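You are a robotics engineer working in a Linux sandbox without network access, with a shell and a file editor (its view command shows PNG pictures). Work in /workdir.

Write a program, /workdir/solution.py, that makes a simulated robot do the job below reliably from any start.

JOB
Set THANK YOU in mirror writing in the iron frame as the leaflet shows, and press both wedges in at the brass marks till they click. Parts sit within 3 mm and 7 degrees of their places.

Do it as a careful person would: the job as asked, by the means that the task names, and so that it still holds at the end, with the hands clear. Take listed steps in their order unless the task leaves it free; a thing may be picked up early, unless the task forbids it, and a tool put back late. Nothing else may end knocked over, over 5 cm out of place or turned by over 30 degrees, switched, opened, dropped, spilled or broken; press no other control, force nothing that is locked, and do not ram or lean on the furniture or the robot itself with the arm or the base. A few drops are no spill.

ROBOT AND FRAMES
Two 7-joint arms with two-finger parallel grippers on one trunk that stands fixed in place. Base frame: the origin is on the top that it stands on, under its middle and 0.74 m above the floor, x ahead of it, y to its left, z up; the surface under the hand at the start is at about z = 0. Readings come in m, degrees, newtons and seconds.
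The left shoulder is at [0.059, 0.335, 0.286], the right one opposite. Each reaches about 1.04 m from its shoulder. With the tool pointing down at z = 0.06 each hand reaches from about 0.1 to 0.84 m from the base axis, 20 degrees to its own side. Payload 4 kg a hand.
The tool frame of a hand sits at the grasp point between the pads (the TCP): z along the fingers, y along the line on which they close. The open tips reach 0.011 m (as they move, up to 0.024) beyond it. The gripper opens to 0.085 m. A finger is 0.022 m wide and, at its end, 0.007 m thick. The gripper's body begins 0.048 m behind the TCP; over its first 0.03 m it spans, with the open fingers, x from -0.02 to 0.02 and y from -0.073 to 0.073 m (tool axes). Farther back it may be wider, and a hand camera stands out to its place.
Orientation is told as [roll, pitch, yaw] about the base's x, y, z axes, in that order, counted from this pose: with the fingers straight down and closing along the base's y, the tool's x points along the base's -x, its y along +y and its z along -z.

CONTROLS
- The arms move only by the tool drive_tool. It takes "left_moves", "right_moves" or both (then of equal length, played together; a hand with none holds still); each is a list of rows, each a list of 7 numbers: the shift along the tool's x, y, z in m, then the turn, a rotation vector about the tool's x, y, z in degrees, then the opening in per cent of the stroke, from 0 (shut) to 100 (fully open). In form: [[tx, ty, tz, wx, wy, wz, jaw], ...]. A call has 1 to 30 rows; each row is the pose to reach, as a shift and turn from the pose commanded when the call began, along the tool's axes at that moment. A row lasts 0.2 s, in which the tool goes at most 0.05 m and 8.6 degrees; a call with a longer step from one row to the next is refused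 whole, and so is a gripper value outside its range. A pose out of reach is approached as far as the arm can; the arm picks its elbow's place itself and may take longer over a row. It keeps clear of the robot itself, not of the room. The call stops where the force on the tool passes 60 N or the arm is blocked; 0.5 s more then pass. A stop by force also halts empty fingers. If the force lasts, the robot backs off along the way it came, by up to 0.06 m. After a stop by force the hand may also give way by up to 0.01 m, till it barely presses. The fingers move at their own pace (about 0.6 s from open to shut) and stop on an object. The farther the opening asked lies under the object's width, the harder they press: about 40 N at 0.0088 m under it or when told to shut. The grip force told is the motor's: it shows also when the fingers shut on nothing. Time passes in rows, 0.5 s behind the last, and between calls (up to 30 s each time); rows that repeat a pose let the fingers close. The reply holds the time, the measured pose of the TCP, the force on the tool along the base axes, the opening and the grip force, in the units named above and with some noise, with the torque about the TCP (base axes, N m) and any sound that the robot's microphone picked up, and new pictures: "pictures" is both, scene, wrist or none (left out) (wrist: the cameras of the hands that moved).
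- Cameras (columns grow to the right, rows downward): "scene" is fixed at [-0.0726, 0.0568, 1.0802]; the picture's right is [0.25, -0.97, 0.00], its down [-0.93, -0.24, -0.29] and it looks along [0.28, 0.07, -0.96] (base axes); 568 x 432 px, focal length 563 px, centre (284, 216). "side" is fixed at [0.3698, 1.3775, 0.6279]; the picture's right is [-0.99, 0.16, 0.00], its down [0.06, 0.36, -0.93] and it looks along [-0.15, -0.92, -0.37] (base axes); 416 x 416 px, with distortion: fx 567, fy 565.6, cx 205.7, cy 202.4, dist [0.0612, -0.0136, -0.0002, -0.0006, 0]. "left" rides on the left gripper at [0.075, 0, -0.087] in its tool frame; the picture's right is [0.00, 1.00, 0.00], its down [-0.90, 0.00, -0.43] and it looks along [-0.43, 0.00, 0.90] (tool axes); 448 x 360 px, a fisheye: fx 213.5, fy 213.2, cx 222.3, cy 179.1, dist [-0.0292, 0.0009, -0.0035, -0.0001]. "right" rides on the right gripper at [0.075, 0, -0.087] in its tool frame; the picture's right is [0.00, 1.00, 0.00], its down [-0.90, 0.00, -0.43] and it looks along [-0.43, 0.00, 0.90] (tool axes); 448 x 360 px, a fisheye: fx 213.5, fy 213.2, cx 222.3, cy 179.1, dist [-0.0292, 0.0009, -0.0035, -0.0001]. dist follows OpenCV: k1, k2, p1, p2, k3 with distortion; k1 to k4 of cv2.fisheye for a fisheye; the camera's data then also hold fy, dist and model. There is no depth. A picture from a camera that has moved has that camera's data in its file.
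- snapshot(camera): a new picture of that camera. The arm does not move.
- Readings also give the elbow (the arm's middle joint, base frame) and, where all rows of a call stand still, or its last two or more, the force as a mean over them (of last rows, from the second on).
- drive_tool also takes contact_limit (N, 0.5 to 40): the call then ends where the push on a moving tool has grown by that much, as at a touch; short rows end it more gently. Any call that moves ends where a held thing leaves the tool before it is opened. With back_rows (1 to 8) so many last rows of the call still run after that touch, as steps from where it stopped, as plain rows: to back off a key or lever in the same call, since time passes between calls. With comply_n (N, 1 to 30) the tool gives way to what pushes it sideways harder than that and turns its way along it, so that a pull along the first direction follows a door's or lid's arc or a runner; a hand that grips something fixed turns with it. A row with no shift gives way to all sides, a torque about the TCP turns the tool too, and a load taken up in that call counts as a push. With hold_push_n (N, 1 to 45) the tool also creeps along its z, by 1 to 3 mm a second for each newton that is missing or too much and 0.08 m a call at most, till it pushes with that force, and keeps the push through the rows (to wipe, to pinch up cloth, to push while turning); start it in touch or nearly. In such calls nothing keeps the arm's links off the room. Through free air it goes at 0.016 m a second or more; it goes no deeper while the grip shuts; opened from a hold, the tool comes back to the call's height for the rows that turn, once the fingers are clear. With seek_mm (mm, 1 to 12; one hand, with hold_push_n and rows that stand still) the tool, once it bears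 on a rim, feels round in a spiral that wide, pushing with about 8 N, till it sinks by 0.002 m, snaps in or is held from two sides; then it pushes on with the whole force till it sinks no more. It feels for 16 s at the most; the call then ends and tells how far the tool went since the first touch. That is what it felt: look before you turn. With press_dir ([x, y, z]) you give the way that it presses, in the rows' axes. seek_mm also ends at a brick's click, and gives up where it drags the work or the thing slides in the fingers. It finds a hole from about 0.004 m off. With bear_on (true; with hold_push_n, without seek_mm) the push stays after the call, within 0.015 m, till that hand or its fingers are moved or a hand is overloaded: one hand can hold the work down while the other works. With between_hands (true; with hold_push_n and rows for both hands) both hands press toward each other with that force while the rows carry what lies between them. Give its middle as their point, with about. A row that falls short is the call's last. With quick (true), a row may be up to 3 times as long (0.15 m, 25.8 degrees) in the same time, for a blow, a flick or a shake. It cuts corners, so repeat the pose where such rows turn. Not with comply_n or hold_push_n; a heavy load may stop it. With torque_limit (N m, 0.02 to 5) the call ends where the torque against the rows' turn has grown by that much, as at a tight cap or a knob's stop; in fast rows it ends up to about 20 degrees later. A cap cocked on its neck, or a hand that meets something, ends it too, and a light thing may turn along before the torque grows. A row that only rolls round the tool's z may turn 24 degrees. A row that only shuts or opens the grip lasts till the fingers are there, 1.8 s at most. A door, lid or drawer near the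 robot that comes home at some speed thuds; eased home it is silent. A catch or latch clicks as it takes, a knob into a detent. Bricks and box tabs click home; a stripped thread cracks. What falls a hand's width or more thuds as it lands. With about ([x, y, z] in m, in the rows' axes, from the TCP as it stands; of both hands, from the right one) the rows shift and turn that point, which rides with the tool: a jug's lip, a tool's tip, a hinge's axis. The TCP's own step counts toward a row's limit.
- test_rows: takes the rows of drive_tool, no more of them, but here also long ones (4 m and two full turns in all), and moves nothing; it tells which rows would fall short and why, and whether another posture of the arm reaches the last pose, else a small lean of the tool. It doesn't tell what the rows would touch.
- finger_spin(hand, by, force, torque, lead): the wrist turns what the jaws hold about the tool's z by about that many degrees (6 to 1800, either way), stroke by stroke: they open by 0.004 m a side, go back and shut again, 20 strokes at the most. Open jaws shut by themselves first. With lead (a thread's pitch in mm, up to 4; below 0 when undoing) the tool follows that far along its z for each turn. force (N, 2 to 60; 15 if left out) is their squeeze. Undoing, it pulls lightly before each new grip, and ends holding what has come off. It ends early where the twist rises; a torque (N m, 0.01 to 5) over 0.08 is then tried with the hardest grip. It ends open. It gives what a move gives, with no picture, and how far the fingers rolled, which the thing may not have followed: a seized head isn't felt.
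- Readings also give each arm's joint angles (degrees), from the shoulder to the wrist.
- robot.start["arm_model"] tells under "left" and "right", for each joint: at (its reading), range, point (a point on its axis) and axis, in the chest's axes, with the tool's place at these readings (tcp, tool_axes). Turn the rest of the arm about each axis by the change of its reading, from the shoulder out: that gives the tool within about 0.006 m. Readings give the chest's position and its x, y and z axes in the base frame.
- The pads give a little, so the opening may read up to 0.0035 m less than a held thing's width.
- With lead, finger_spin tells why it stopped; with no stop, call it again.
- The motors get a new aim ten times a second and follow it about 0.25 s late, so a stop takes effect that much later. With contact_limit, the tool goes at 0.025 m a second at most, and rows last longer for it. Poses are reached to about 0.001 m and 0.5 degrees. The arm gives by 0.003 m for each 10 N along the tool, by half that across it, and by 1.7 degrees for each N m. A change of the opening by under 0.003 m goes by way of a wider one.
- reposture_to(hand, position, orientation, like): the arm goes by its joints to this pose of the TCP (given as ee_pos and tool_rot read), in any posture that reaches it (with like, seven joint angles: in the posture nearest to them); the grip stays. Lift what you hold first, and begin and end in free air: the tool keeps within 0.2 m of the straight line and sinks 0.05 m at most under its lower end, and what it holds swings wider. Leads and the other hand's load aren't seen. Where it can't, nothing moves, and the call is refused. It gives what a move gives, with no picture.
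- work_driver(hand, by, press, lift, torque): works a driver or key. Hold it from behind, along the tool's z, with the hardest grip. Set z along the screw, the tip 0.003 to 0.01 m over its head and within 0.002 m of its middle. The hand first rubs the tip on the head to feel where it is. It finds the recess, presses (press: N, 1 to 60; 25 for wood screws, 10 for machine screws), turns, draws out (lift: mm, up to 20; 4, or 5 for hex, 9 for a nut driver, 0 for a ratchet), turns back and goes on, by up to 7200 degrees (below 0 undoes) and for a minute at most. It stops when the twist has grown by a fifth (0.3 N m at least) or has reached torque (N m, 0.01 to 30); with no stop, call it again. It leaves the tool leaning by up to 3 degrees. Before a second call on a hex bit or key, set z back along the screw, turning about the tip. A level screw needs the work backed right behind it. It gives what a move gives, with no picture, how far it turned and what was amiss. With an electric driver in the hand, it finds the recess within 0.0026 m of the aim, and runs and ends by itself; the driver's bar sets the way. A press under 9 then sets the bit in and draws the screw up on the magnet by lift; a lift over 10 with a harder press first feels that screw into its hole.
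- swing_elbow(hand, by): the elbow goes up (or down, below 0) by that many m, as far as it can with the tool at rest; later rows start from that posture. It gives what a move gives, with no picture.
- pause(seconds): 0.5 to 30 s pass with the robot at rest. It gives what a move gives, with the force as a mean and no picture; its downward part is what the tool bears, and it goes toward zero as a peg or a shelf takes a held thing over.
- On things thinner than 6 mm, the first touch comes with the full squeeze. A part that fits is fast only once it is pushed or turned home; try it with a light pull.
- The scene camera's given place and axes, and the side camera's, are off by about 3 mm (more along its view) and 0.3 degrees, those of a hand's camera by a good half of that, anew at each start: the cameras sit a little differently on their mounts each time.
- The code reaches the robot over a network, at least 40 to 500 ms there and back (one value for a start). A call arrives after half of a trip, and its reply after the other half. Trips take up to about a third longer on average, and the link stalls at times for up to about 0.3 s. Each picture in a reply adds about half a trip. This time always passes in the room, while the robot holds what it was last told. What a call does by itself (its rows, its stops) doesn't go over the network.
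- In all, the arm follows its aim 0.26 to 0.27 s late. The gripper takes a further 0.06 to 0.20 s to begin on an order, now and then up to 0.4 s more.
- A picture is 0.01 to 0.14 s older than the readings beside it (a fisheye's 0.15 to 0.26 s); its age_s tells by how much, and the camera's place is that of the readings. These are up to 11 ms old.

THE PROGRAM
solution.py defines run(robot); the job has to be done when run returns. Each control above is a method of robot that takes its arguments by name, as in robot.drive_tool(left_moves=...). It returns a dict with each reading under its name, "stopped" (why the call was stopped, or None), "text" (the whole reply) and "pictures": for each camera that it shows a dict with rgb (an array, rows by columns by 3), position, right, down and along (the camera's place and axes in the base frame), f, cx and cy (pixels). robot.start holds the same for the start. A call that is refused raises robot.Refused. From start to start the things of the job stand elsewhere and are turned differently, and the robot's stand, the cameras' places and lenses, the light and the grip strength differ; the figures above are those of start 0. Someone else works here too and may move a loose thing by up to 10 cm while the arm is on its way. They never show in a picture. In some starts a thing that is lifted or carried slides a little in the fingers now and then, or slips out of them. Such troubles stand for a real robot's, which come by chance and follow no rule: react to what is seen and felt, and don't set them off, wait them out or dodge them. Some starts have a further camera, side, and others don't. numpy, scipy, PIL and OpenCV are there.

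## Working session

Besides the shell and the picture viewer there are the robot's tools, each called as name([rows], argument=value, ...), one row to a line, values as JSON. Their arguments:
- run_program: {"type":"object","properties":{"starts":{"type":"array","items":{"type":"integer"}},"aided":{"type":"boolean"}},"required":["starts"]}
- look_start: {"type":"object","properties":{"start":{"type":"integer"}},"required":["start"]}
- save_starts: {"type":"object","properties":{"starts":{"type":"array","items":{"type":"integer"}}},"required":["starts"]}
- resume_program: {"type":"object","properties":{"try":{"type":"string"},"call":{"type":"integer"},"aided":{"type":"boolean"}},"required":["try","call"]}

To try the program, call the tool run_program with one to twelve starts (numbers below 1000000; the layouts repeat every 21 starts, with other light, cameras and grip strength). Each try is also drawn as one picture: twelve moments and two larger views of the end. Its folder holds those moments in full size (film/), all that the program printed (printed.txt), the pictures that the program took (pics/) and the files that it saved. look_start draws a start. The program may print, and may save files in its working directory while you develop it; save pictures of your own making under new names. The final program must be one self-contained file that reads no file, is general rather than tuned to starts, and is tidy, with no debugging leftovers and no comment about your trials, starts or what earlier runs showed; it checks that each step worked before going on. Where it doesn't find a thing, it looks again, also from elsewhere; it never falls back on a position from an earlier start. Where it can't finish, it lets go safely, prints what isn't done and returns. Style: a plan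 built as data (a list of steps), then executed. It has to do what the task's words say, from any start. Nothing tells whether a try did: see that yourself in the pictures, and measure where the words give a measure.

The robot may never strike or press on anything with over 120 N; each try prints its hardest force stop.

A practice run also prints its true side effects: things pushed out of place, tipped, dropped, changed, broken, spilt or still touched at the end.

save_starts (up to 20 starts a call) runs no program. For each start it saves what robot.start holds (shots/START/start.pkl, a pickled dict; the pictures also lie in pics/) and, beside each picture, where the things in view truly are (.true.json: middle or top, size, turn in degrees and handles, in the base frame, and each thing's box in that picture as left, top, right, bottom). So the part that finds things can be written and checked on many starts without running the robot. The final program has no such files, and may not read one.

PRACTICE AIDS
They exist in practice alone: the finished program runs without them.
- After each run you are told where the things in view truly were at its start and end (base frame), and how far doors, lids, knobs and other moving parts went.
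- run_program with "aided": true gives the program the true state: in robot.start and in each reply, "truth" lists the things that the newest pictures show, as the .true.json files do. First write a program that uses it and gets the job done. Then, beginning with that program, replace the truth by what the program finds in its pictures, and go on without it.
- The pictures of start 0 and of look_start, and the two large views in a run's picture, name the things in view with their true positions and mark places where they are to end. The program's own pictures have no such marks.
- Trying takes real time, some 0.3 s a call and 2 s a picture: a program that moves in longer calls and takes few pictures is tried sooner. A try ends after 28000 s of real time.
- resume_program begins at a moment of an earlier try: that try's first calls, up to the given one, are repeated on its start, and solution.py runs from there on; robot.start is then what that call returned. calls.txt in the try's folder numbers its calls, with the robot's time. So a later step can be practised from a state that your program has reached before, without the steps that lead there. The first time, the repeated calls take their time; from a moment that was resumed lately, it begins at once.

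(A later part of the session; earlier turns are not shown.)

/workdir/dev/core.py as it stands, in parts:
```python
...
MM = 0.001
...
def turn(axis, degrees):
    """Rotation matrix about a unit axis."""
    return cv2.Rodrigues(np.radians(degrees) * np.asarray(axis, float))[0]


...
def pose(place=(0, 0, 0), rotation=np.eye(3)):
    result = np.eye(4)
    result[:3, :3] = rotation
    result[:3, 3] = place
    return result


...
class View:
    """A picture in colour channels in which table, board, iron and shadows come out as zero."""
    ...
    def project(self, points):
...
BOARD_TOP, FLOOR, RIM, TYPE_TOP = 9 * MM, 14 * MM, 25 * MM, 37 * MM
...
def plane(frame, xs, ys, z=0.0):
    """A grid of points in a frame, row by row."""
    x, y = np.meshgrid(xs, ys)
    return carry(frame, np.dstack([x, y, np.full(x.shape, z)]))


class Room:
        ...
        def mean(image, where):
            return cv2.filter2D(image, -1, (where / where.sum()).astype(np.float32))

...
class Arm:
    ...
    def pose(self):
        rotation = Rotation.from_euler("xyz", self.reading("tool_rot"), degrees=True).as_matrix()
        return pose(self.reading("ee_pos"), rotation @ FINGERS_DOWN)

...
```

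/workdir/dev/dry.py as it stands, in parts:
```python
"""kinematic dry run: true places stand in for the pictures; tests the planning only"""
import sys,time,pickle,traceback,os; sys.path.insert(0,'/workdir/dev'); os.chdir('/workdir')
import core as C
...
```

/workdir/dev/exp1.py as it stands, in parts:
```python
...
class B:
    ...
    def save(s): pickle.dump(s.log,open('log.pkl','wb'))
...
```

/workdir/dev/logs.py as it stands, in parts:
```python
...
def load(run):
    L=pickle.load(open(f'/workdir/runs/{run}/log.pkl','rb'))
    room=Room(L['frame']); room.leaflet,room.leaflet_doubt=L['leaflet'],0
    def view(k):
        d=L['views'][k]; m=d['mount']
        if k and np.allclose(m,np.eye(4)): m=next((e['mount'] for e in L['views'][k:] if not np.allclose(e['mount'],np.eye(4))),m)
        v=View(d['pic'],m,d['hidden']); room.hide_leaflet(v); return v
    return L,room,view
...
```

run_program(starts=[94,95,96,97,98,99,100,101,102,103,104], aided=false)

```text
start 94: the program ran to its end; ended at 1072 s after 579 calls; force stops 0; side effects: none; picture: runs/031_start94/film.png
truly, at the start (base frame, m): letter t block middle [0.165, 0.088, 0.021], turned -158.0 degrees; letter h block middle [0.393, 0.011, 0.021], turned -177.0 degrees; letter a block middle [0.298, -0.345, 0.012], turned 164.0 degrees; letter n block middle [0.595, -0.334, 0.011], turned 100.0 degrees; letter k block middle [0.196, -0.172, 0.011], turned -122.0 degrees; spacing bar middle [0.276, -0.045, 0.016], turned -104.0 degrees; heart block middle [0.157, -0.197, 0.012], turned 11.0 degrees; letter y block middle [0.419, -0.417, 0.012], turned 6.0 degrees; letter o block middle [0.276, -0.188, 0.021], turned -170.0 degrees; letter u block middle [0.106, -0.263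, 0.012], turned 129.0 degrees; heart block middle [0.524, -0.115, 0.021], turned 1.0 degrees; spacing bar middle [0.518, -0.237, 0.016], turned 129.0 degrees; brass wedge middle [0.492, -0.055, 0.005], turned -39.0 degrees; brass wedge middle [0.503, -0.171, 0.023], turned -14.0 degrees; type setting leaflet middle [0.554, 0.043, 0.133], turned -46.0 degrees; letter r block middle [0.473, -0.356, 0.021], turned -45.0 degrees
truly, at the end (base frame, m): letter t block middle [0.398, -0.146, 0.026], turned -45.0 degrees; letter h block middle [0.383, -0.131, 0.026], turned 135.0 degrees; letter a block middle [0.367, -0.115, 0.026], turned -45.0 degrees; letter n block middle [0.351, -0.099, 0.026], turned 135.0 degrees; letter k block middle [0.335, -0.084, 0.026], turned -45.0 degrees; spacing bar middle [0.353, -0.128, 0.021], turned -45.0 degrees; heart block middle [0.371, -0.172, 0.026], turned -45.0 degrees; letter y block middle [0.355, -0.156, 0.026], turned -45.0 degrees; letter o block middle [0.339, -0.14, 0.026], turned 135.0 degrees; letter u block middle [0.324, -0.125, 0.026], turned -45.0 degrees; heart block middle [0.309, -0.11, 0.026], turned -45.0 degrees; spacing bar middle [0.328, -0.155, 0.021], turned -45.0 degrees; brass wedge middle [0.339, -0.182, 0.028], turned 135.0 degrees; brass wedge middle [0.299, -0.143, 0.028], turned 135.0 degrees

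start 95: the program ran to its end; ended at 1006 s after 601 calls; force stops 0; side effects: none; picture: runs/031_start95/film.png
truly, at the start (base frame, m): letter t block middle [0.198, 0.174, 0.021], turned 84.0 degrees; letter h block middle [0.43, 0.333, 0.021], turned 37.0 degrees; letter a block middle [0.439, -0.117, 0.021], turned -54.0 degrees; letter n block middle [0.337, -0.204, 0.011], turned -105.0 degrees; letter k block middle [0.288, 0.406, 0.018], turned -44.0 degrees; spacing bar middle [0.355, 0.25, 0.016], turned -33.0 degrees; heart block middle [0.374, 0.014, 0.021], turned -101.0 degrees; letter y block middle [0.177, 0.229, 0.016], turned -124.0 degrees; letter o block middle [0.442, 0.036, 0.021], turned -57.0 degrees; letter u block middle [0.225, 0.234, 0.021], turned -2.0 degrees; heart block middle [0.104, 0.178, 0.012], turned 22.0 degrees; spacing bar middle [0.138, 0.01, 0.007], turned 102.0 degrees; brass wedge middle [0.413, 0.139, 0.023], turned -90.0 degrees; brass wedge middle [0.407, -0.037, 0.023], turned -19.0 degrees; letter e block middle [0.293, 0.354, 0.021], turned -90.0 degrees; type setting leaflet middle [0.573, 0.109, 0.133], turned -90.0 degrees
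truly, at the end (base frame, m): letter t block middle [0.328, 0.065, 0.026], turned -90.0 degrees; letter h block middle [0.328, 0.086, 0.026], turned -90.0 degrees; letter a block middle [0.328, 0.109, 0.026], turned -90.0 degrees; letter n block middle [0.328, 0.131, 0.026], turned -90.0 degrees; letter k block middle [0.328, 0.153, 0.026], turned -90.0 degrees; spacing bar middle [0.309, 0.11, 0.021], turned 90.0 degrees; heart block middle [0.291, 0.154, 0.026], turned -90.0 degrees; letter y block middle [0.291, 0.088, 0.026], turned -90.0 degrees; letter o block middle [0.291, 0.111, 0.026], turned 90.0 degrees; letter u block middle [0.291, 0.132, 0.026], turned -90.0 degrees; heart block middle [0.291, 0.066, 0.026], turned -90.0 degrees; spacing bar middle [0.271, 0.109, 0.021], turned -90.0 degrees; brass wedge middle [0.261, 0.081, 0.028], turned 90.0 degrees; brass wedge middle [0.261, 0.137, 0.028], turned 90.0 degrees
bar at 0, -26 mm: the bar has slipped out of the fingers

start 96: the program ran to its end; ended at 909 s after 529 calls; force stops 0; side effects: none; picture: runs/031_start96/film.png
truly, at the start (base frame, m): letter t block middle [0.237, 0.008, 0.021], turned 74.0 degrees; letter h block middle [0.288, 0.047, 0.021], turned 79.0 degrees; letter a block middle [0.442, -0.196, 0.021], turned 133.0 degrees; letter n block middle [0.46, -0.124, 0.021], turned -134.0 degrees; letter k block middle [0.152, -0.262, 0.012], turned -44.0 degrees; spacing bar middle [0.234, 0.094, 0.016], turned -163.0 degrees; heart block middle [0.523, -0.201, 0.021], turned -58.0 degrees; letter y block middle [0.4, -0.324, 0.021], turned -142.0 degrees; letter o block middle [0.135, -0.105, 0.011], turned -57.0 degrees; letter u block middle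 [0.272, -0.291, 0.012], turned -133.0 degrees; heart block middle [0.203, -0.181, 0.011], turned -175.0 degrees; spacing bar middle [0.588, -0.323, 0.012], turned -120.0 degrees; brass wedge middle [0.337, -0.003, 0.023], turned 31.0 degrees; brass wedge middle [0.486, -0.081, 0.023], turned -78.0 degrees; type setting leaflet middle [0.554, 0.05, 0.133], turned -43.0 degrees; type board middle [0.36, -0.122, 0.009], turned -45.0 degrees
truly, at the end (base frame, m): letter t block middle [0.398, -0.146, 0.026], turned -45.0 degrees; letter h block middle [0.383, -0.131, 0.026], turned -45.0 degrees; letter a block middle [0.367, -0.115, 0.026], turned -45.0 degrees; letter n block middle [0.351, -0.099, 0.026], turned 135.0 degrees; letter k block middle [0.335, -0.084, 0.026], turned -45.0 degrees; spacing bar middle [0.353, -0.128, 0.021], turned -45.0 degrees; heart block middle [0.309, -0.11, 0.026], turned -45.0 degrees; letter y block middle [0.355, -0.156, 0.026], turned -45.0 degrees; letter o block middle [0.339, -0.14, 0.026], turned -45.0 degrees; letter u block middle [0.324, -0.125, 0.026], turned -45.0 degrees; heart block middle [0.371, -0.172, 0.026], turned -45.0 degrees; spacing bar middle [0.328, -0.155, 0.021], turned -45.0 degrees; brass wedge middle [0.299, -0.143, 0.028], turned -45.0 degrees; brass wedge middle [0.339, -0.182, 0.028], turned 135.0 degrees

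start 97: the program ran to its end; ended at 887 s after 552 calls; force stops 0; side effects: none; picture: runs/031_start97/film.png
truly, at the start (base frame, m): letter t block middle [0.132, -0.167, 0.012], turned -135.0 degrees; letter h block middle [0.139, 0.094, 0.012], turned -115.0 degrees; letter a block middle [0.404, -0.234, 0.021], turned -28.0 degrees; letter n block middle [0.573, -0.412, 0.012], turned -51.0 degrees; letter k block middle [0.211, 0.052, 0.021], turned 87.0 degrees; spacing bar middle [0.25, -0.017, 0.016], turned -175.0 degrees; heart block middle [0.488, -0.247, 0.021], turned 5.0 degrees; letter y block middle [0.53, -0.382, 0.016], turned -134.0 degrees; letter o block middle [0.295, -0.256, 0.016], turned 176.0 degrees; letter u block middle [0.077, -0.129, 0.012], turned 1.0 degrees; heart block middle [0.222, -0.247, 0.012], turned -9.0 degrees; spacing bar middle [0.404, -0.378, 0.013], turned 52.0 degrees; brass wedge middle [0.385, 0.057, 0.017], turned 45.0 degrees; brass wedge middle [0.474, -0.091, 0.023], turned -104.0 degrees; type setting leaflet middle [0.54, 0.058, 0.133], turned -45.0 degrees; iron type frame middle [0.346, -0.136, 0.017], turned -45.0 degrees
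truly, at the end (base frame, m): letter t block middle [0.398, -0.146, 0.026], turned -45.0 degrees; letter h block middle [0.383, -0.131, 0.026], turned 135.0 degrees; letter a block middle [0.367, -0.115, 0.026], turned -45.0 degrees; letter n block middle [0.351, -0.099, 0.026], turned 135.0 degrees; letter k block middle [0.335, -0.084, 0.026], turned -45.0 degrees; spacing bar middle [0.353, -0.127, 0.021], turned -45.0 degrees; heart block middle [0.371, -0.172, 0.026], turned -45.0 degrees; letter y block middle [0.355, -0.156, 0.026], turned -45.0 degrees; letter o block middle [0.339, -0.14, 0.026], turned 135.0 degrees; letter u block middle [0.324, -0.125, 0.026], turned -45.0 degrees; heart block middle [0.309, -0.11, 0.026], turned -45.0 degrees; spacing bar middle [0.327, -0.155, 0.021], turned 135.0 degrees; brass wedge middle [0.339, -0.182, 0.028], turned -45.0 degrees; brass wedge middle [0.299, -0.142, 0.028], turned 135.0 degrees

start 98: the program ran to its end; ended at 747 s after 436 calls; force stops 0; side effects: none; picture: runs/031_start98/film.png
truly, at the start (base frame, m): letter t block middle [0.328, 0.061, 0.021], turned -46.0 degrees; letter h block middle [0.265, -0.083, 0.021], turned -152.0 degrees; letter a block middle [0.495, -0.088, 0.021], turned -144.0 degrees; letter n block middle [0.6, -0.367, 0.012], turned 27.0 degrees; letter k block middle [0.252, 0.116, 0.021], turned -19.0 degrees; spacing bar middle [0.19, -0.309, 0.007], turned -155.0 degrees; heart block middle [0.322, -0.279, 0.012], turned 42.0 degrees; letter y block middle [0.461, -0.422, 0.016], turned 160.0 degrees; letter o block middle [0.267, 0.064, 0.021], turned -105.0 degrees; letter u block middle [0.175, 0.086, 0.021], turned 106.0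 degrees; heart block middle [0.563, -0.303, 0.021], turned 131.0 degrees; spacing bar middle [0.606, -0.244, 0.016], turned 156.0 degrees; brass wedge middle [0.31, -0.003, 0.023], turned 157.0 degrees; brass wedge middle [0.416, -0.064, 0.023], turned 7.0 degrees; type setting leaflet middle [0.555, 0.043, 0.133], turned -46.0 degrees; letter r block middle [0.473, -0.356, 0.021], turned -45.0 degrees
truly, at the end (base frame, m): letter t block middle [0.398, -0.146, 0.026], turned -45.0 degrees; letter h block middle [0.383, -0.131, 0.026], turned 135.0 degrees; letter a block middle [0.367, -0.115, 0.026], turned -45.0 degrees; letter n block middle [0.351, -0.1, 0.026], turned -45.0 degrees; letter k block middle [0.336, -0.084, 0.026], turned -45.0 degrees; spacing bar middle [0.353, -0.128, 0.021], turned 135.0 degrees; heart block middle [0.309, -0.11, 0.026], turned -45.0 degrees; letter y block middle [0.355, -0.156, 0.026], turned -45.0 degrees; letter o block middle [0.34, -0.14, 0.026], turned 135.0 degrees; letter u block middle [0.324, -0.125, 0.026], turned -45.0 degrees; heart block middle [0.371, -0.172, 0.026], turned -45.0 degrees; spacing bar middle [0.327, -0.155, 0.021], turned -45.0 degrees; brass wedge middle [0.3, -0.143, 0.028], turned -45.0 degrees; brass wedge middle [0.339, -0.182, 0.028], turned -45.0 degrees
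heart at -44, -7 mm: the block has slipped out of the fingers

start 99: the program ran to its end; ended at 1078 s after 619 calls; force stops 0; side effects: none; picture: runs/031_start99/film.png
truly, at the start (base frame, m): letter t block middle [0.233, -0.152, 0.021], turned 16.0 degrees; letter h block middle [0.245, -0.256, 0.012], turned 97.0 degrees; letter a block middle [0.196, -0.11, 0.021], turned 86.0 degrees; letter n block middle [0.638, -0.285, 0.011], turned -107.0 degrees; letter k block middle [0.14, -0.29, 0.012], turned -95.0 degrees; spacing bar middle [0.305, 0.076, 0.016], turned 130.0 degrees; heart block middle [0.55, -0.407, 0.012], turned 165.0 degrees; letter y block middle [0.441, -0.407, 0.013], turned 144.0 degrees; letter o block middle [0.36, -0.258, 0.021], turned 155.0 degrees; letter u block middle [0.058, 0.058, 0.012], turned 107.0 degrees; heart block middle [0.283, -0.369, 0.012], turned -62.0 degrees; spacing bar middle [0.526, -0.153, 0.016], turned -68.0 degrees; brass wedge middle [0.388, -0.054, 0.023], turned 76.0 degrees; brass wedge middle [0.438, -0.112, 0.023], turned 121.0 degrees; type setting leaflet middle [0.531, 0.045, 0.133], turned -45.0 degrees; letter r block middle [0.473, -0.356, 0.021], turned -45.0 degrees
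truly, at the end (base frame, m): letter t block middle [0.398, -0.146, 0.026], turned -45.0 degrees; letter h block middle [0.383, -0.131, 0.026], turned 135.0 degrees; letter a block middle [0.367, -0.115, 0.026], turned -45.0 degrees; letter n block middle [0.351, -0.099, 0.026], turned -45.0 degrees; letter k block middle [0.336, -0.084, 0.026], turned -45.0 degrees; spacing bar middle [0.353, -0.128, 0.021], turned -45.0 degrees; heart block middle [0.371, -0.172, 0.026], turned -45.0 degrees; letter y block middle [0.355, -0.156, 0.026], turned -45.0 degrees; letter o block middle [0.34, -0.14, 0.026], turned 135.0 degrees; letter u block middle [0.324, -0.125, 0.026], turned -45.0 degrees; heart block middle [0.309, -0.11, 0.026], turned -45.0 degrees; spacing bar middle [0.328, -0.155, 0.021], turned 135.0 degrees; brass wedge middle [0.3, -0.143, 0.028], turned -45.0 degrees; brass wedge middle [0.339, -0.182, 0.028], turned 135.0 degrees
A at 0, 30 mm: the fingers shut to 0 mm on the block
A at 0, 30 mm: the block is not as it was seen
wedge at -28, -37 mm: the wedge has slipped out of the fingers

start 100: the program ran to its end; ended at 835 s after 476 calls; force stops 0; side effects: none; picture: runs/031_start100/film.png
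truly, at the start (base frame, m): letter t block middle [0.209, -0.08, 0.021], turned -92.0 degrees; letter h block middle [0.215, -0.255, 0.012], turned 68.0 degrees; letter a block middle [0.429, -0.203, 0.021], turned 59.0 degrees; letter n block middle [0.252, -0.203, 0.018], turned 166.0 degrees; letter k block middle [0.287, -0.305, 0.012], turned -127.0 degrees; spacing bar middle [0.113, -0.112, 0.007], turned -62.0 degrees; heart block middle [0.469, -0.172, 0.021], turned -74.0 degrees; letter y block middle [0.399, -0.003, 0.021], turned 110.0 degrees; letter o block middle [0.329, 0.04, 0.021], turned 66.0 degrees; letter u block middle [0.283, 0.068, 0.021], turned -46.0 degrees; heart block middle [0.291, -0.371, 0.012], turned 166.0 degrees; spacing bar middle [0.632, -0.2, 0.007], turned 140.0 degrees; brass wedge middle [0.346, 0.001, 0.023], turned 175.0 degrees; brass wedge middle [0.436, -0.048, 0.023], turned 75.0 degrees; type setting leaflet middle [0.54, 0.058, 0.133], turned -45.0 degrees; letter r block middle [0.473, -0.356, 0.021], turned -45.0 degrees
truly, at the end (base frame, m): letter t block middle [0.398, -0.146, 0.026], turned -45.0 degrees; letter h block middle [0.383, -0.131, 0.026], turned -45.0 degrees; letter a block middle [0.367, -0.115, 0.026], turned -45.0 degrees; letter n block middle [0.351, -0.099, 0.026], turned 135.0 degrees; letter k block middle [0.336, -0.084, 0.026], turned -45.0 degrees; spacing bar middle [0.353, -0.128, 0.021], turned -45.0 degrees; heart block middle [0.309, -0.11, 0.026], turned -45.0 degrees; letter y block middle [0.355, -0.156, 0.026], turned -45.0 degrees; letter o block middle [0.34, -0.14, 0.026], turned -45.0 degrees; letter u block middle [0.325, -0.125, 0.026], turned -45.0 degrees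; heart block middle [0.371, -0.172, 0.026], turned -45.0 degrees; spacing bar middle [0.328, -0.154, 0.021], turned -45.0 degrees; brass wedge middle [0.339, -0.182, 0.028], turned 135.0 degrees; brass wedge middle [0.3, -0.142, 0.028], turned -45.0 degrees
wedge at 28, -37 mm: the wedge looks different from near by

start 101: the program ran to its end; ended at 1080 s after 624 calls; force stops 0; side effects: none; picture: runs/031_start101/film.png
truly, at the start (base frame, m): letter t block middle [0.253, -0.078, 0.021], turned -112.0 degrees; letter h block middle [0.209, 0.117, 0.021], turned 2.0 degrees; letter a block middle [0.293, -0.297, 0.012], turned -84.0 degrees; letter n block middle [0.362, -0.3, 0.021], turned -120.0 degrees; letter k block middle [0.261, 0.002, 0.021], turned 70.0 degrees; spacing bar middle [0.297, 0.069, 0.016], turned -61.0 degrees; heart block middle [0.315, -0.234, 0.021], turned -15.0 degrees; letter y block middle [0.361, 0.009, 0.021], turned -10.0 degrees; letter o block middle [0.149, 0.103, 0.015], turned 109.0 degrees; letter u block middle [0.181, -0.26, 0.012], turned -154.0 degrees; heart block middle [0.18, -0.189, 0.012], turned -105.0 degrees; spacing bar middle [0.593, -0.196, 0.016], turned 124.0 degrees; brass wedge middle [0.298, -0.036, 0.023], turned 137.0 degrees; brass wedge middle [0.471, -0.033, 0.005], turned -48.0 degrees; type setting leaflet middle [0.54, 0.058, 0.133], turned -45.0 degrees; type board middle [0.36, -0.122, 0.009], turned -45.0 degrees
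truly, at the end (base frame, m): letter t block middle [0.398, -0.146, 0.026], turned -45.0 degrees; letter h block middle [0.383, -0.131, 0.026], turned -45.0 degrees; letter a block middle [0.367, -0.115, 0.026], turned -45.0 degrees; letter n block middle [0.351, -0.099, 0.026], turned -45.0 degrees; letter k block middle [0.335, -0.084, 0.026], turned -45.0 degrees; spacing bar middle [0.353, -0.128, 0.021], turned 135.0 degrees; heart block middle [0.309, -0.11, 0.026], turned -45.0 degrees; letter y block middle [0.355, -0.156, 0.026], turned -45.0 degrees; letter o block middle [0.339, -0.14, 0.026], turned -45.0 degrees; letter u block middle [0.324, -0.125, 0.026], turned -45.0 degrees; heart block middle [0.371, -0.172, 0.026], turned -45.0 degrees; spacing bar middle [0.327, -0.154, 0.021], turned -45.0 degrees; brass wedge middle [0.299, -0.142, 0.028], turned -46.0 degrees; brass wedge middle [0.339, -0.182, 0.028], turned 135.0 degrees
U at -23, -7 mm: the block has slipped out of the fingers
U at -23, -7 mm: the block has slipped out of the fingers
O at -1, -7 mm: the block has slipped out of the fingers
wedge at -28, -37 mm: the wedge looks different from near by

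start 102: the program ran to its end; ended at 883 s after 512 calls; force stops 0; side effects: none; picture: runs/031_start102/film.png
truly, at the start (base frame, m): letter t block middle [0.442, -0.032, 0.021], turned -134.0 degrees; letter h block middle [0.184, -0.153, 0.011], turned -99.0 degrees; letter a block middle [0.558, -0.403, 0.012], turned 164.0 degrees; letter n block middle [0.388, -0.264, 0.021], turned 123.0 degrees; letter k block middle [0.183, -0.204, 0.012], turned 105.0 degrees; spacing bar middle [0.133, 0.1, 0.012], turned 77.0 degrees; heart block middle [0.298, -0.314, 0.012], turned -125.0 degrees; letter y block middle [0.215, -0.268, 0.012], turned 19.0 degrees; letter o block middle [0.244, -0.225, 0.012], turned -132.0 degrees; letter u block middle [0.198, 0.006, 0.021], turned 64.0 degrees; heart block middle [0.362, 0.026, 0.021], turned -89.0 degrees; spacing bar middle [0.552, -0.192, 0.016], turned 101.0 degrees; brass wedge middle [0.397, 0.006, 0.023], turned -101.0 degrees; brass wedge middle [0.485, -0.106, 0.023], turned -22.0 degrees; type setting leaflet middle [0.552, 0.059, 0.133], turned -44.0 degrees; letter r block middle [0.473, -0.356, 0.021], turned -45.0 degrees
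truly, at the end (base frame, m): letter t block middle [0.398, -0.146, 0.026], turned -45.0 degrees; letter h block middle [0.383, -0.131, 0.026], turned -45.0 degrees; letter a block middle [0.367, -0.115, 0.026], turned -45.0 degrees; letter n block middle [0.351, -0.099, 0.026], turned -45.0 degrees; letter k block middle [0.336, -0.084, 0.026], turned -45.0 degrees; spacing bar middle [0.327, -0.155, 0.021], turned 135.0 degrees; heart block middle [0.371, -0.172, 0.026], turned -45.0 degrees; letter y block middle [0.355, -0.156, 0.026], turned -45.0 degrees; letter o block middle [0.34, -0.14, 0.026], turned -45.0 degrees; letter u block middle [0.324, -0.125, 0.026], turned -45.0 degrees; heart block middle [0.309, -0.11, 0.026], turned -45.0 degrees; spacing bar middle [0.353, -0.127, 0.021], turned -45.0 degrees; brass wedge middle [0.339, -0.182, 0.028], turned 135.0 degrees; brass wedge middle [0.3, -0.142, 0.028], turned 135.0 degrees

start 103: the program ran to its end; ended at 1030 s after 578 calls; force stops 0; side effects: none; picture: runs/031_start103/film.png
truly, at the start (base frame, m): letter t block middle [0.359, 0.213, 0.021], turned -54.0 degrees; letter h block middle [0.427, 0.308, 0.021], turned -146.0 degrees; letter a block middle [0.101, 0.101, 0.012], turned -4.0 degrees; letter n block middle [0.109, 0.04, 0.012], turned 166.0 degrees; letter k block middle [0.409, 0.202, 0.021], turned 78.0 degrees; spacing bar middle [0.342, 0.41, 0.006], turned -176.0 degrees; heart block middle [0.434, -0.109, 0.021], turned -52.0 degrees; letter y block middle [0.417, -0.039, 0.021], turned -68.0 degrees; letter o block middle [0.369, 0.348, 0.021], turned 68.0 degrees; letter u block middle [0.178, 0.194, 0.016], turned 61.0 degrees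; heart block middle [0.184, 0.122, 0.018], turned -136.0 degrees; spacing bar middle [0.253, -0.005, 0.016], turned -170.0 degrees; brass wedge middle [0.425, 0.251, 0.023], turned 29.0 degrees; brass wedge middle [0.44, 0.113, 0.023], turned -9.0 degrees; type setting leaflet middle [0.575, 0.111, 0.133], turned -87.0 degrees; iron type frame middle [0.298, 0.109, 0.017], turned -90.0 degrees
truly, at the end (base frame, m): letter t block middle [0.328, 0.065, 0.026], turned -90.0 degrees; letter h block middle [0.328, 0.086, 0.026], turned 90.0 degrees; letter a block middle [0.328, 0.109, 0.026], turned -90.0 degrees; letter n block middle [0.328, 0.131, 0.026], turned 90.0 degrees; letter k block middle [0.328, 0.153, 0.026], turned -90.0 degrees; spacing bar middle [0.272, 0.109, 0.021], turned -90.0 degrees; heart block middle [0.291, 0.154, 0.026], turned -90.0 degrees; letter y block middle [0.291, 0.089, 0.026], turned -90.0 degrees; letter o block middle [0.291, 0.111, 0.026], turned -90.0 degrees; letter u block middle [0.291, 0.132, 0.026], turned -90.0 degrees; heart block middle [0.291, 0.066, 0.026], turned -90.0 degrees; spacing bar middle [0.309, 0.11, 0.021], turned -90.0 degrees; brass wedge middle [0.261, 0.137, 0.028], turned -90.0 degrees; brass wedge middle [0.261, 0.081, 0.028], turned -90.0 degrees
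U at -23, -7 mm: the block has moved

start 104: the program ran to its end; ended at 1714 s after 917 calls; force stops 0; side effects: none; picture: runs/031_start104/film.png
truly, at the start (base frame, m): letter t block middle [0.081, -0.06, 0.012], turned 117.0 degrees; letter h block middle [0.178, -0.014, 0.021], turned 64.0 degrees; letter a block middle [0.175, -0.07, 0.021], turned -131.0 degrees; letter n block middle [0.378, -0.247, 0.021], turned 68.0 degrees; letter k block middle [0.224, -0.218, 0.012], turned 43.0 degrees; spacing bar middle [0.19, 0.122, 0.016], turned 102.0 degrees; heart block middle [0.197, -0.304, 0.012], turned -74.0 degrees; letter y block middle [0.35, -0.311, 0.016], turned 153.0 degrees; letter o block middle [0.475, -0.218, 0.021], turned 54.0 degrees; letter u block middle [0.317, 0.073, 0.021], turned 119.0 degrees; heart block middle [0.149, -0.235, 0.012], turned 114.0 degrees; spacing bar middle [0.588, -0.264, 0.016], turned 55.0 degrees; brass wedge middle [0.283, -0.021, 0.023], turned 123.0 degrees; brass wedge middle [0.448, -0.076, 0.023], turned -45.0 degrees; letter r block middle [0.473, -0.356, 0.021], turned -45.0 degrees; type setting leaflet middle [0.607, -0.01, 0.133], turned -42.0 degrees
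truly, at the end (base frame, m): letter t block middle [0.398, -0.146, 0.026], turned -45.0 degrees; letter h block middle [0.383, -0.131, 0.026], turned -45.0 degrees; letter a block middle [0.367, -0.115, 0.026], turned -45.0 degrees; letter n block middle [0.351, -0.099, 0.026], turned -45.0 degrees; letter k block middle [0.335, -0.084, 0.026], turned -45.0 degrees; spacing bar middle [0.327, -0.155, 0.021], turned -45.0 degrees; heart block middle [0.309, -0.11, 0.026], turned -45.0 degrees; letter y block middle [0.355, -0.156, 0.026], turned -45.0 degrees; letter o block middle [0.339, -0.14, 0.026], turned -45.0 degrees; letter u block middle [0.324, -0.125, 0.026], turned -45.0 degrees; heart block middle [0.371, -0.172, 0.026], turned -45.0 degrees; spacing bar middle [0.353, -0.128, 0.021], turned 135.0 degrees; brass wedge middle [0.339, -0.182, 0.028], turned -45.0 degrees; brass wedge middle [0.299, -0.142, 0.028], turned 134.0 degrees
K at -44, 30 mm: the block has slipped out of the fingers
K at -44, 30 mm: the K does not come upright
heart at -44, -7 mm: the heart met something on its way down
```

```bash
cd /workdir; ls runs/031_start104 runs/031_start104/film; ls runs/031_start104/pics | tail -5; head -c 600 runs/031_start104/calls.txt; echo; tail -n 12 runs/031_start104/calls.txt | cut -c1-220; grep -c -i "snap\b\|click\|heard" runs/031_*/calls.txt
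```

```text
runs/031_start104:
calls.txt
film
film.png
pics
printed.txt
solution.py

runs/031_start104/film:
00_0s.png
01_50s.png
02_94s.png
03_169s.png
04_278s.png
05_393s.png
06_601s.png
07_789s.png
08_973s.png
09_1199s.png
10_1407s.png
11_1714s.png
962_right.png
976_right.json
976_right.png
979_right.json
979_right.png
1 5.8 s swing_elbow
2 9.1 s drive_tool
3 12.1 s drive_tool
4 14.3 s swing_elbow
5 18.9 s drive_tool
6 20.3 s pause
7 20.6 s snapshot
8 23.5 s drive_tool
9 24.9 s pause
10 25.2 s snapshot
11 26.9 s swing_elbow
12 30.8 s drive_tool
13 32.1 s pause
14 32.4 s snapshot
15 35.0 s swing_elbow
16 38.1 s drive_tool
17 39.4 s pause
18 39.8 s snapshot
19 42.2 s swing_elbow
20 44.5 s drive_tool
21 45.8 s pause
22 46.1 s snapshot
23 48.6 s drive_tool
24 50.0 s pause
25 50.3 s snapshot
26 53.0 s drive_tool
27 54.4 s pause
28 54.7 s snapshot
29 57.2 s drive_tool
30 58.5 s pause
31 58.8 s snapshot
32 62.0 s d
906 1692.2 s drive_tool
907 1694.7 s drive_tool
908 1696.9 s drive_tool
909 1698.1 s drive_tool
910 1699.6 s drive_tool
911 1701.2 s drive_tool
912 1702.5 s pause
913 1702.9 s snapshot
914 1705.6 s drive_tool
915 1706.9 s pause
916 1707.2 s snapshot
917 1713.6 s drive_tool
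runs/031_start100/calls.txt:0
runs/031_start101/calls.txt:0
runs/031_start102/calls.txt:0
runs/031_start103/calls.txt:0
runs/031_start104/calls.txt:0
runs/031_start94/calls.txt:0
runs/031_start95/calls.txt:0
runs/031_start96/calls.txt:0
runs/031_start97/calls.txt:0
runs/031_start98/calls.txt:0
runs/031_start99/calls.txt:0
```

View /workdir/runs/031_start104/film.png

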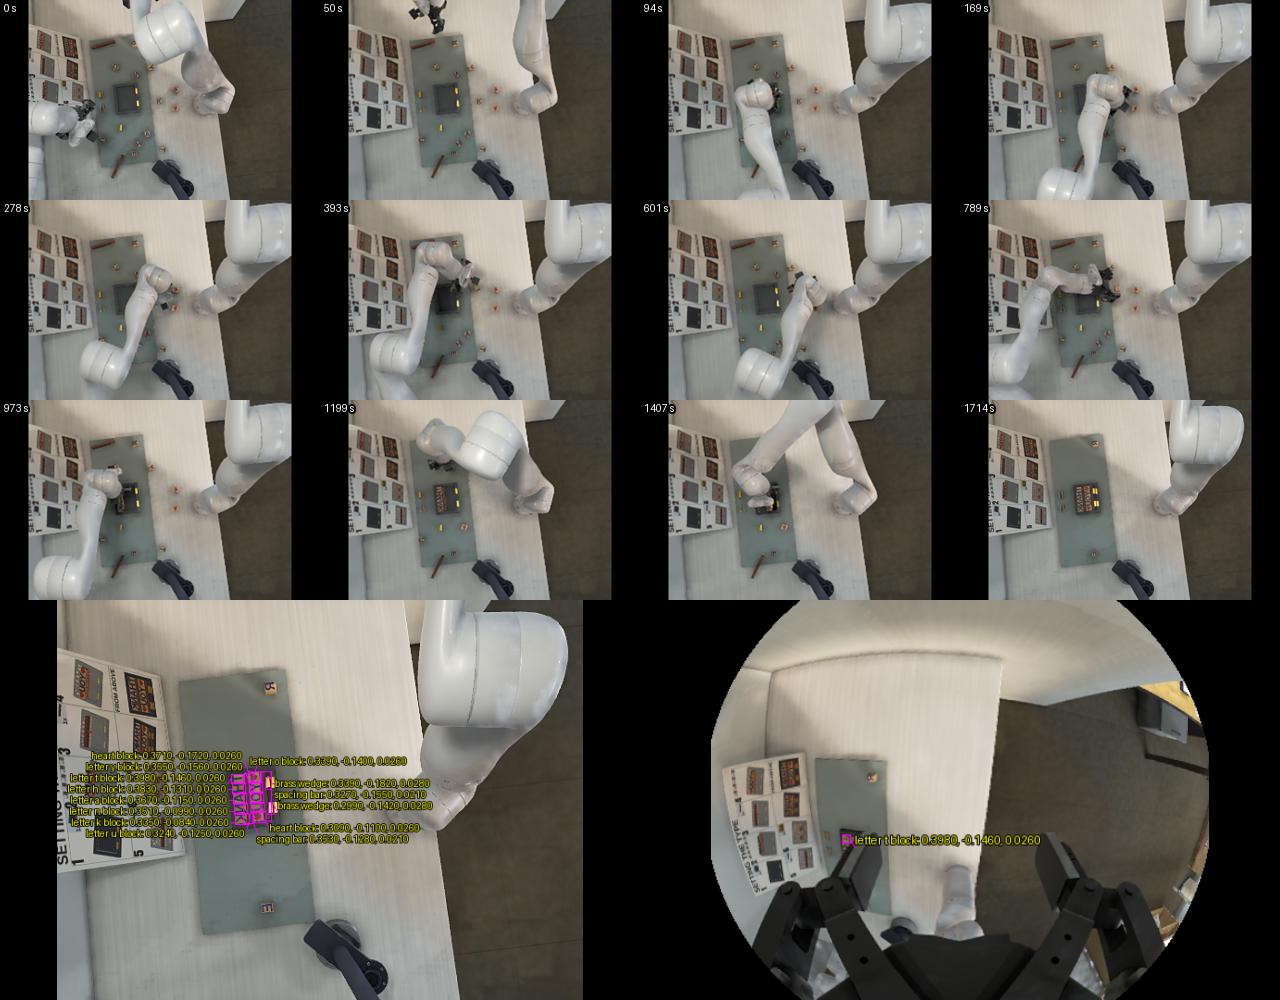

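```bash
cd /workdir && cat > dev/ends.py <<'EOF'
"""top-down rectified last overlook picture of each run"""
import sys,glob,json,re; sys.path.insert(0,'/workdir/dev')
from core import *
from PIL import Image
tiles=[]
for d in sorted(glob.glob(f'/workdir/runs/{sys.argv[1]}_start*'),key=lambda d:int(d.split('start')[1])):
    s=int(d.split('start')[1]); A=s%21 in (0,5,6,11,19)
    fr=pose((.298,.109,0),turn(Z,-90)) if A else pose((.346,-.136,0),turn(Z,-45))
    f=sorted(glob.glob(d+'/pics/*.json'),key=lambda p:int(p.split('/')[-1].split('_')[0]))[-1]
    pic=json.load(open(f)); pic['rgb']=np.array(Image.open(f[:-5]+'.png').convert('RGB'))
    v=View(pic); g=plane(fr,np.arange(-80,80,.5)*MM,np.arange(66,-66,-.5)*MM,TYPE_TOP)
    im=cv2.remap(pic['rgb'],v.project(g).astype(np.float32),None,cv2.INTER_CUBIC)
    im=np.clip(im*(110/im.mean()),0,255).astype(np.uint8); cv2.putText(im,str(s),(3,16),0,.6,(255,255,0),2); tiles.append(im)
while len(tiles)%4: tiles.append(tiles[0]*0)
Image.fromarray(np.vstack([np.hstack(tiles[i:i+4]) for i in range(0,len(tiles),4)])).save('/tmp/ends.png')
EOF
python dev/ends.py 031; ls runs/031_start104/pics/*.png | wc -l; cat > /tmp/k104.py <<'EOF'
import sys,glob,json; sys.path.insert(0,'/workdir/dev')
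from core import *
from PIL import Image
d='/workdir/runs/031_start104'
fs=sorted(glob.glob(d+'/pics/*.json'),key=lambda p:int(p.split('/')[-1].split('_')[0]))
times=[l.split()[1] for l in open(d+'/calls.txt') if 'snapshot' in l]
print(len(fs),len(times),[f.split('/')[-1] for f in fs[:6]])
fs=fs[-len(times):]; tiles=[]
for f,t in list(zip(fs,times))[16:76]:
    im=np.array(Image.open(f[:-5]+'.png').convert('RGB'))[110:290,134:314].copy()
    im=np.clip(im*(120/im.mean()),0,255).astype(np.uint8); cv2.putText(im,t,(3,14),0,.45,(255,255,0),1); tiles.append(im)
Image.fromarray(np.vstack([np.hstack(tiles[i:i+10]) for i in range(0,60,10)])).save('/tmp/k104.png')
EOF
python /tmp/k104.py
```

```text
164
164 160 ['000_left.json', '000_scene.json', '000_side.json', '000_right.json', '010_right.json', '014_right.json']
```

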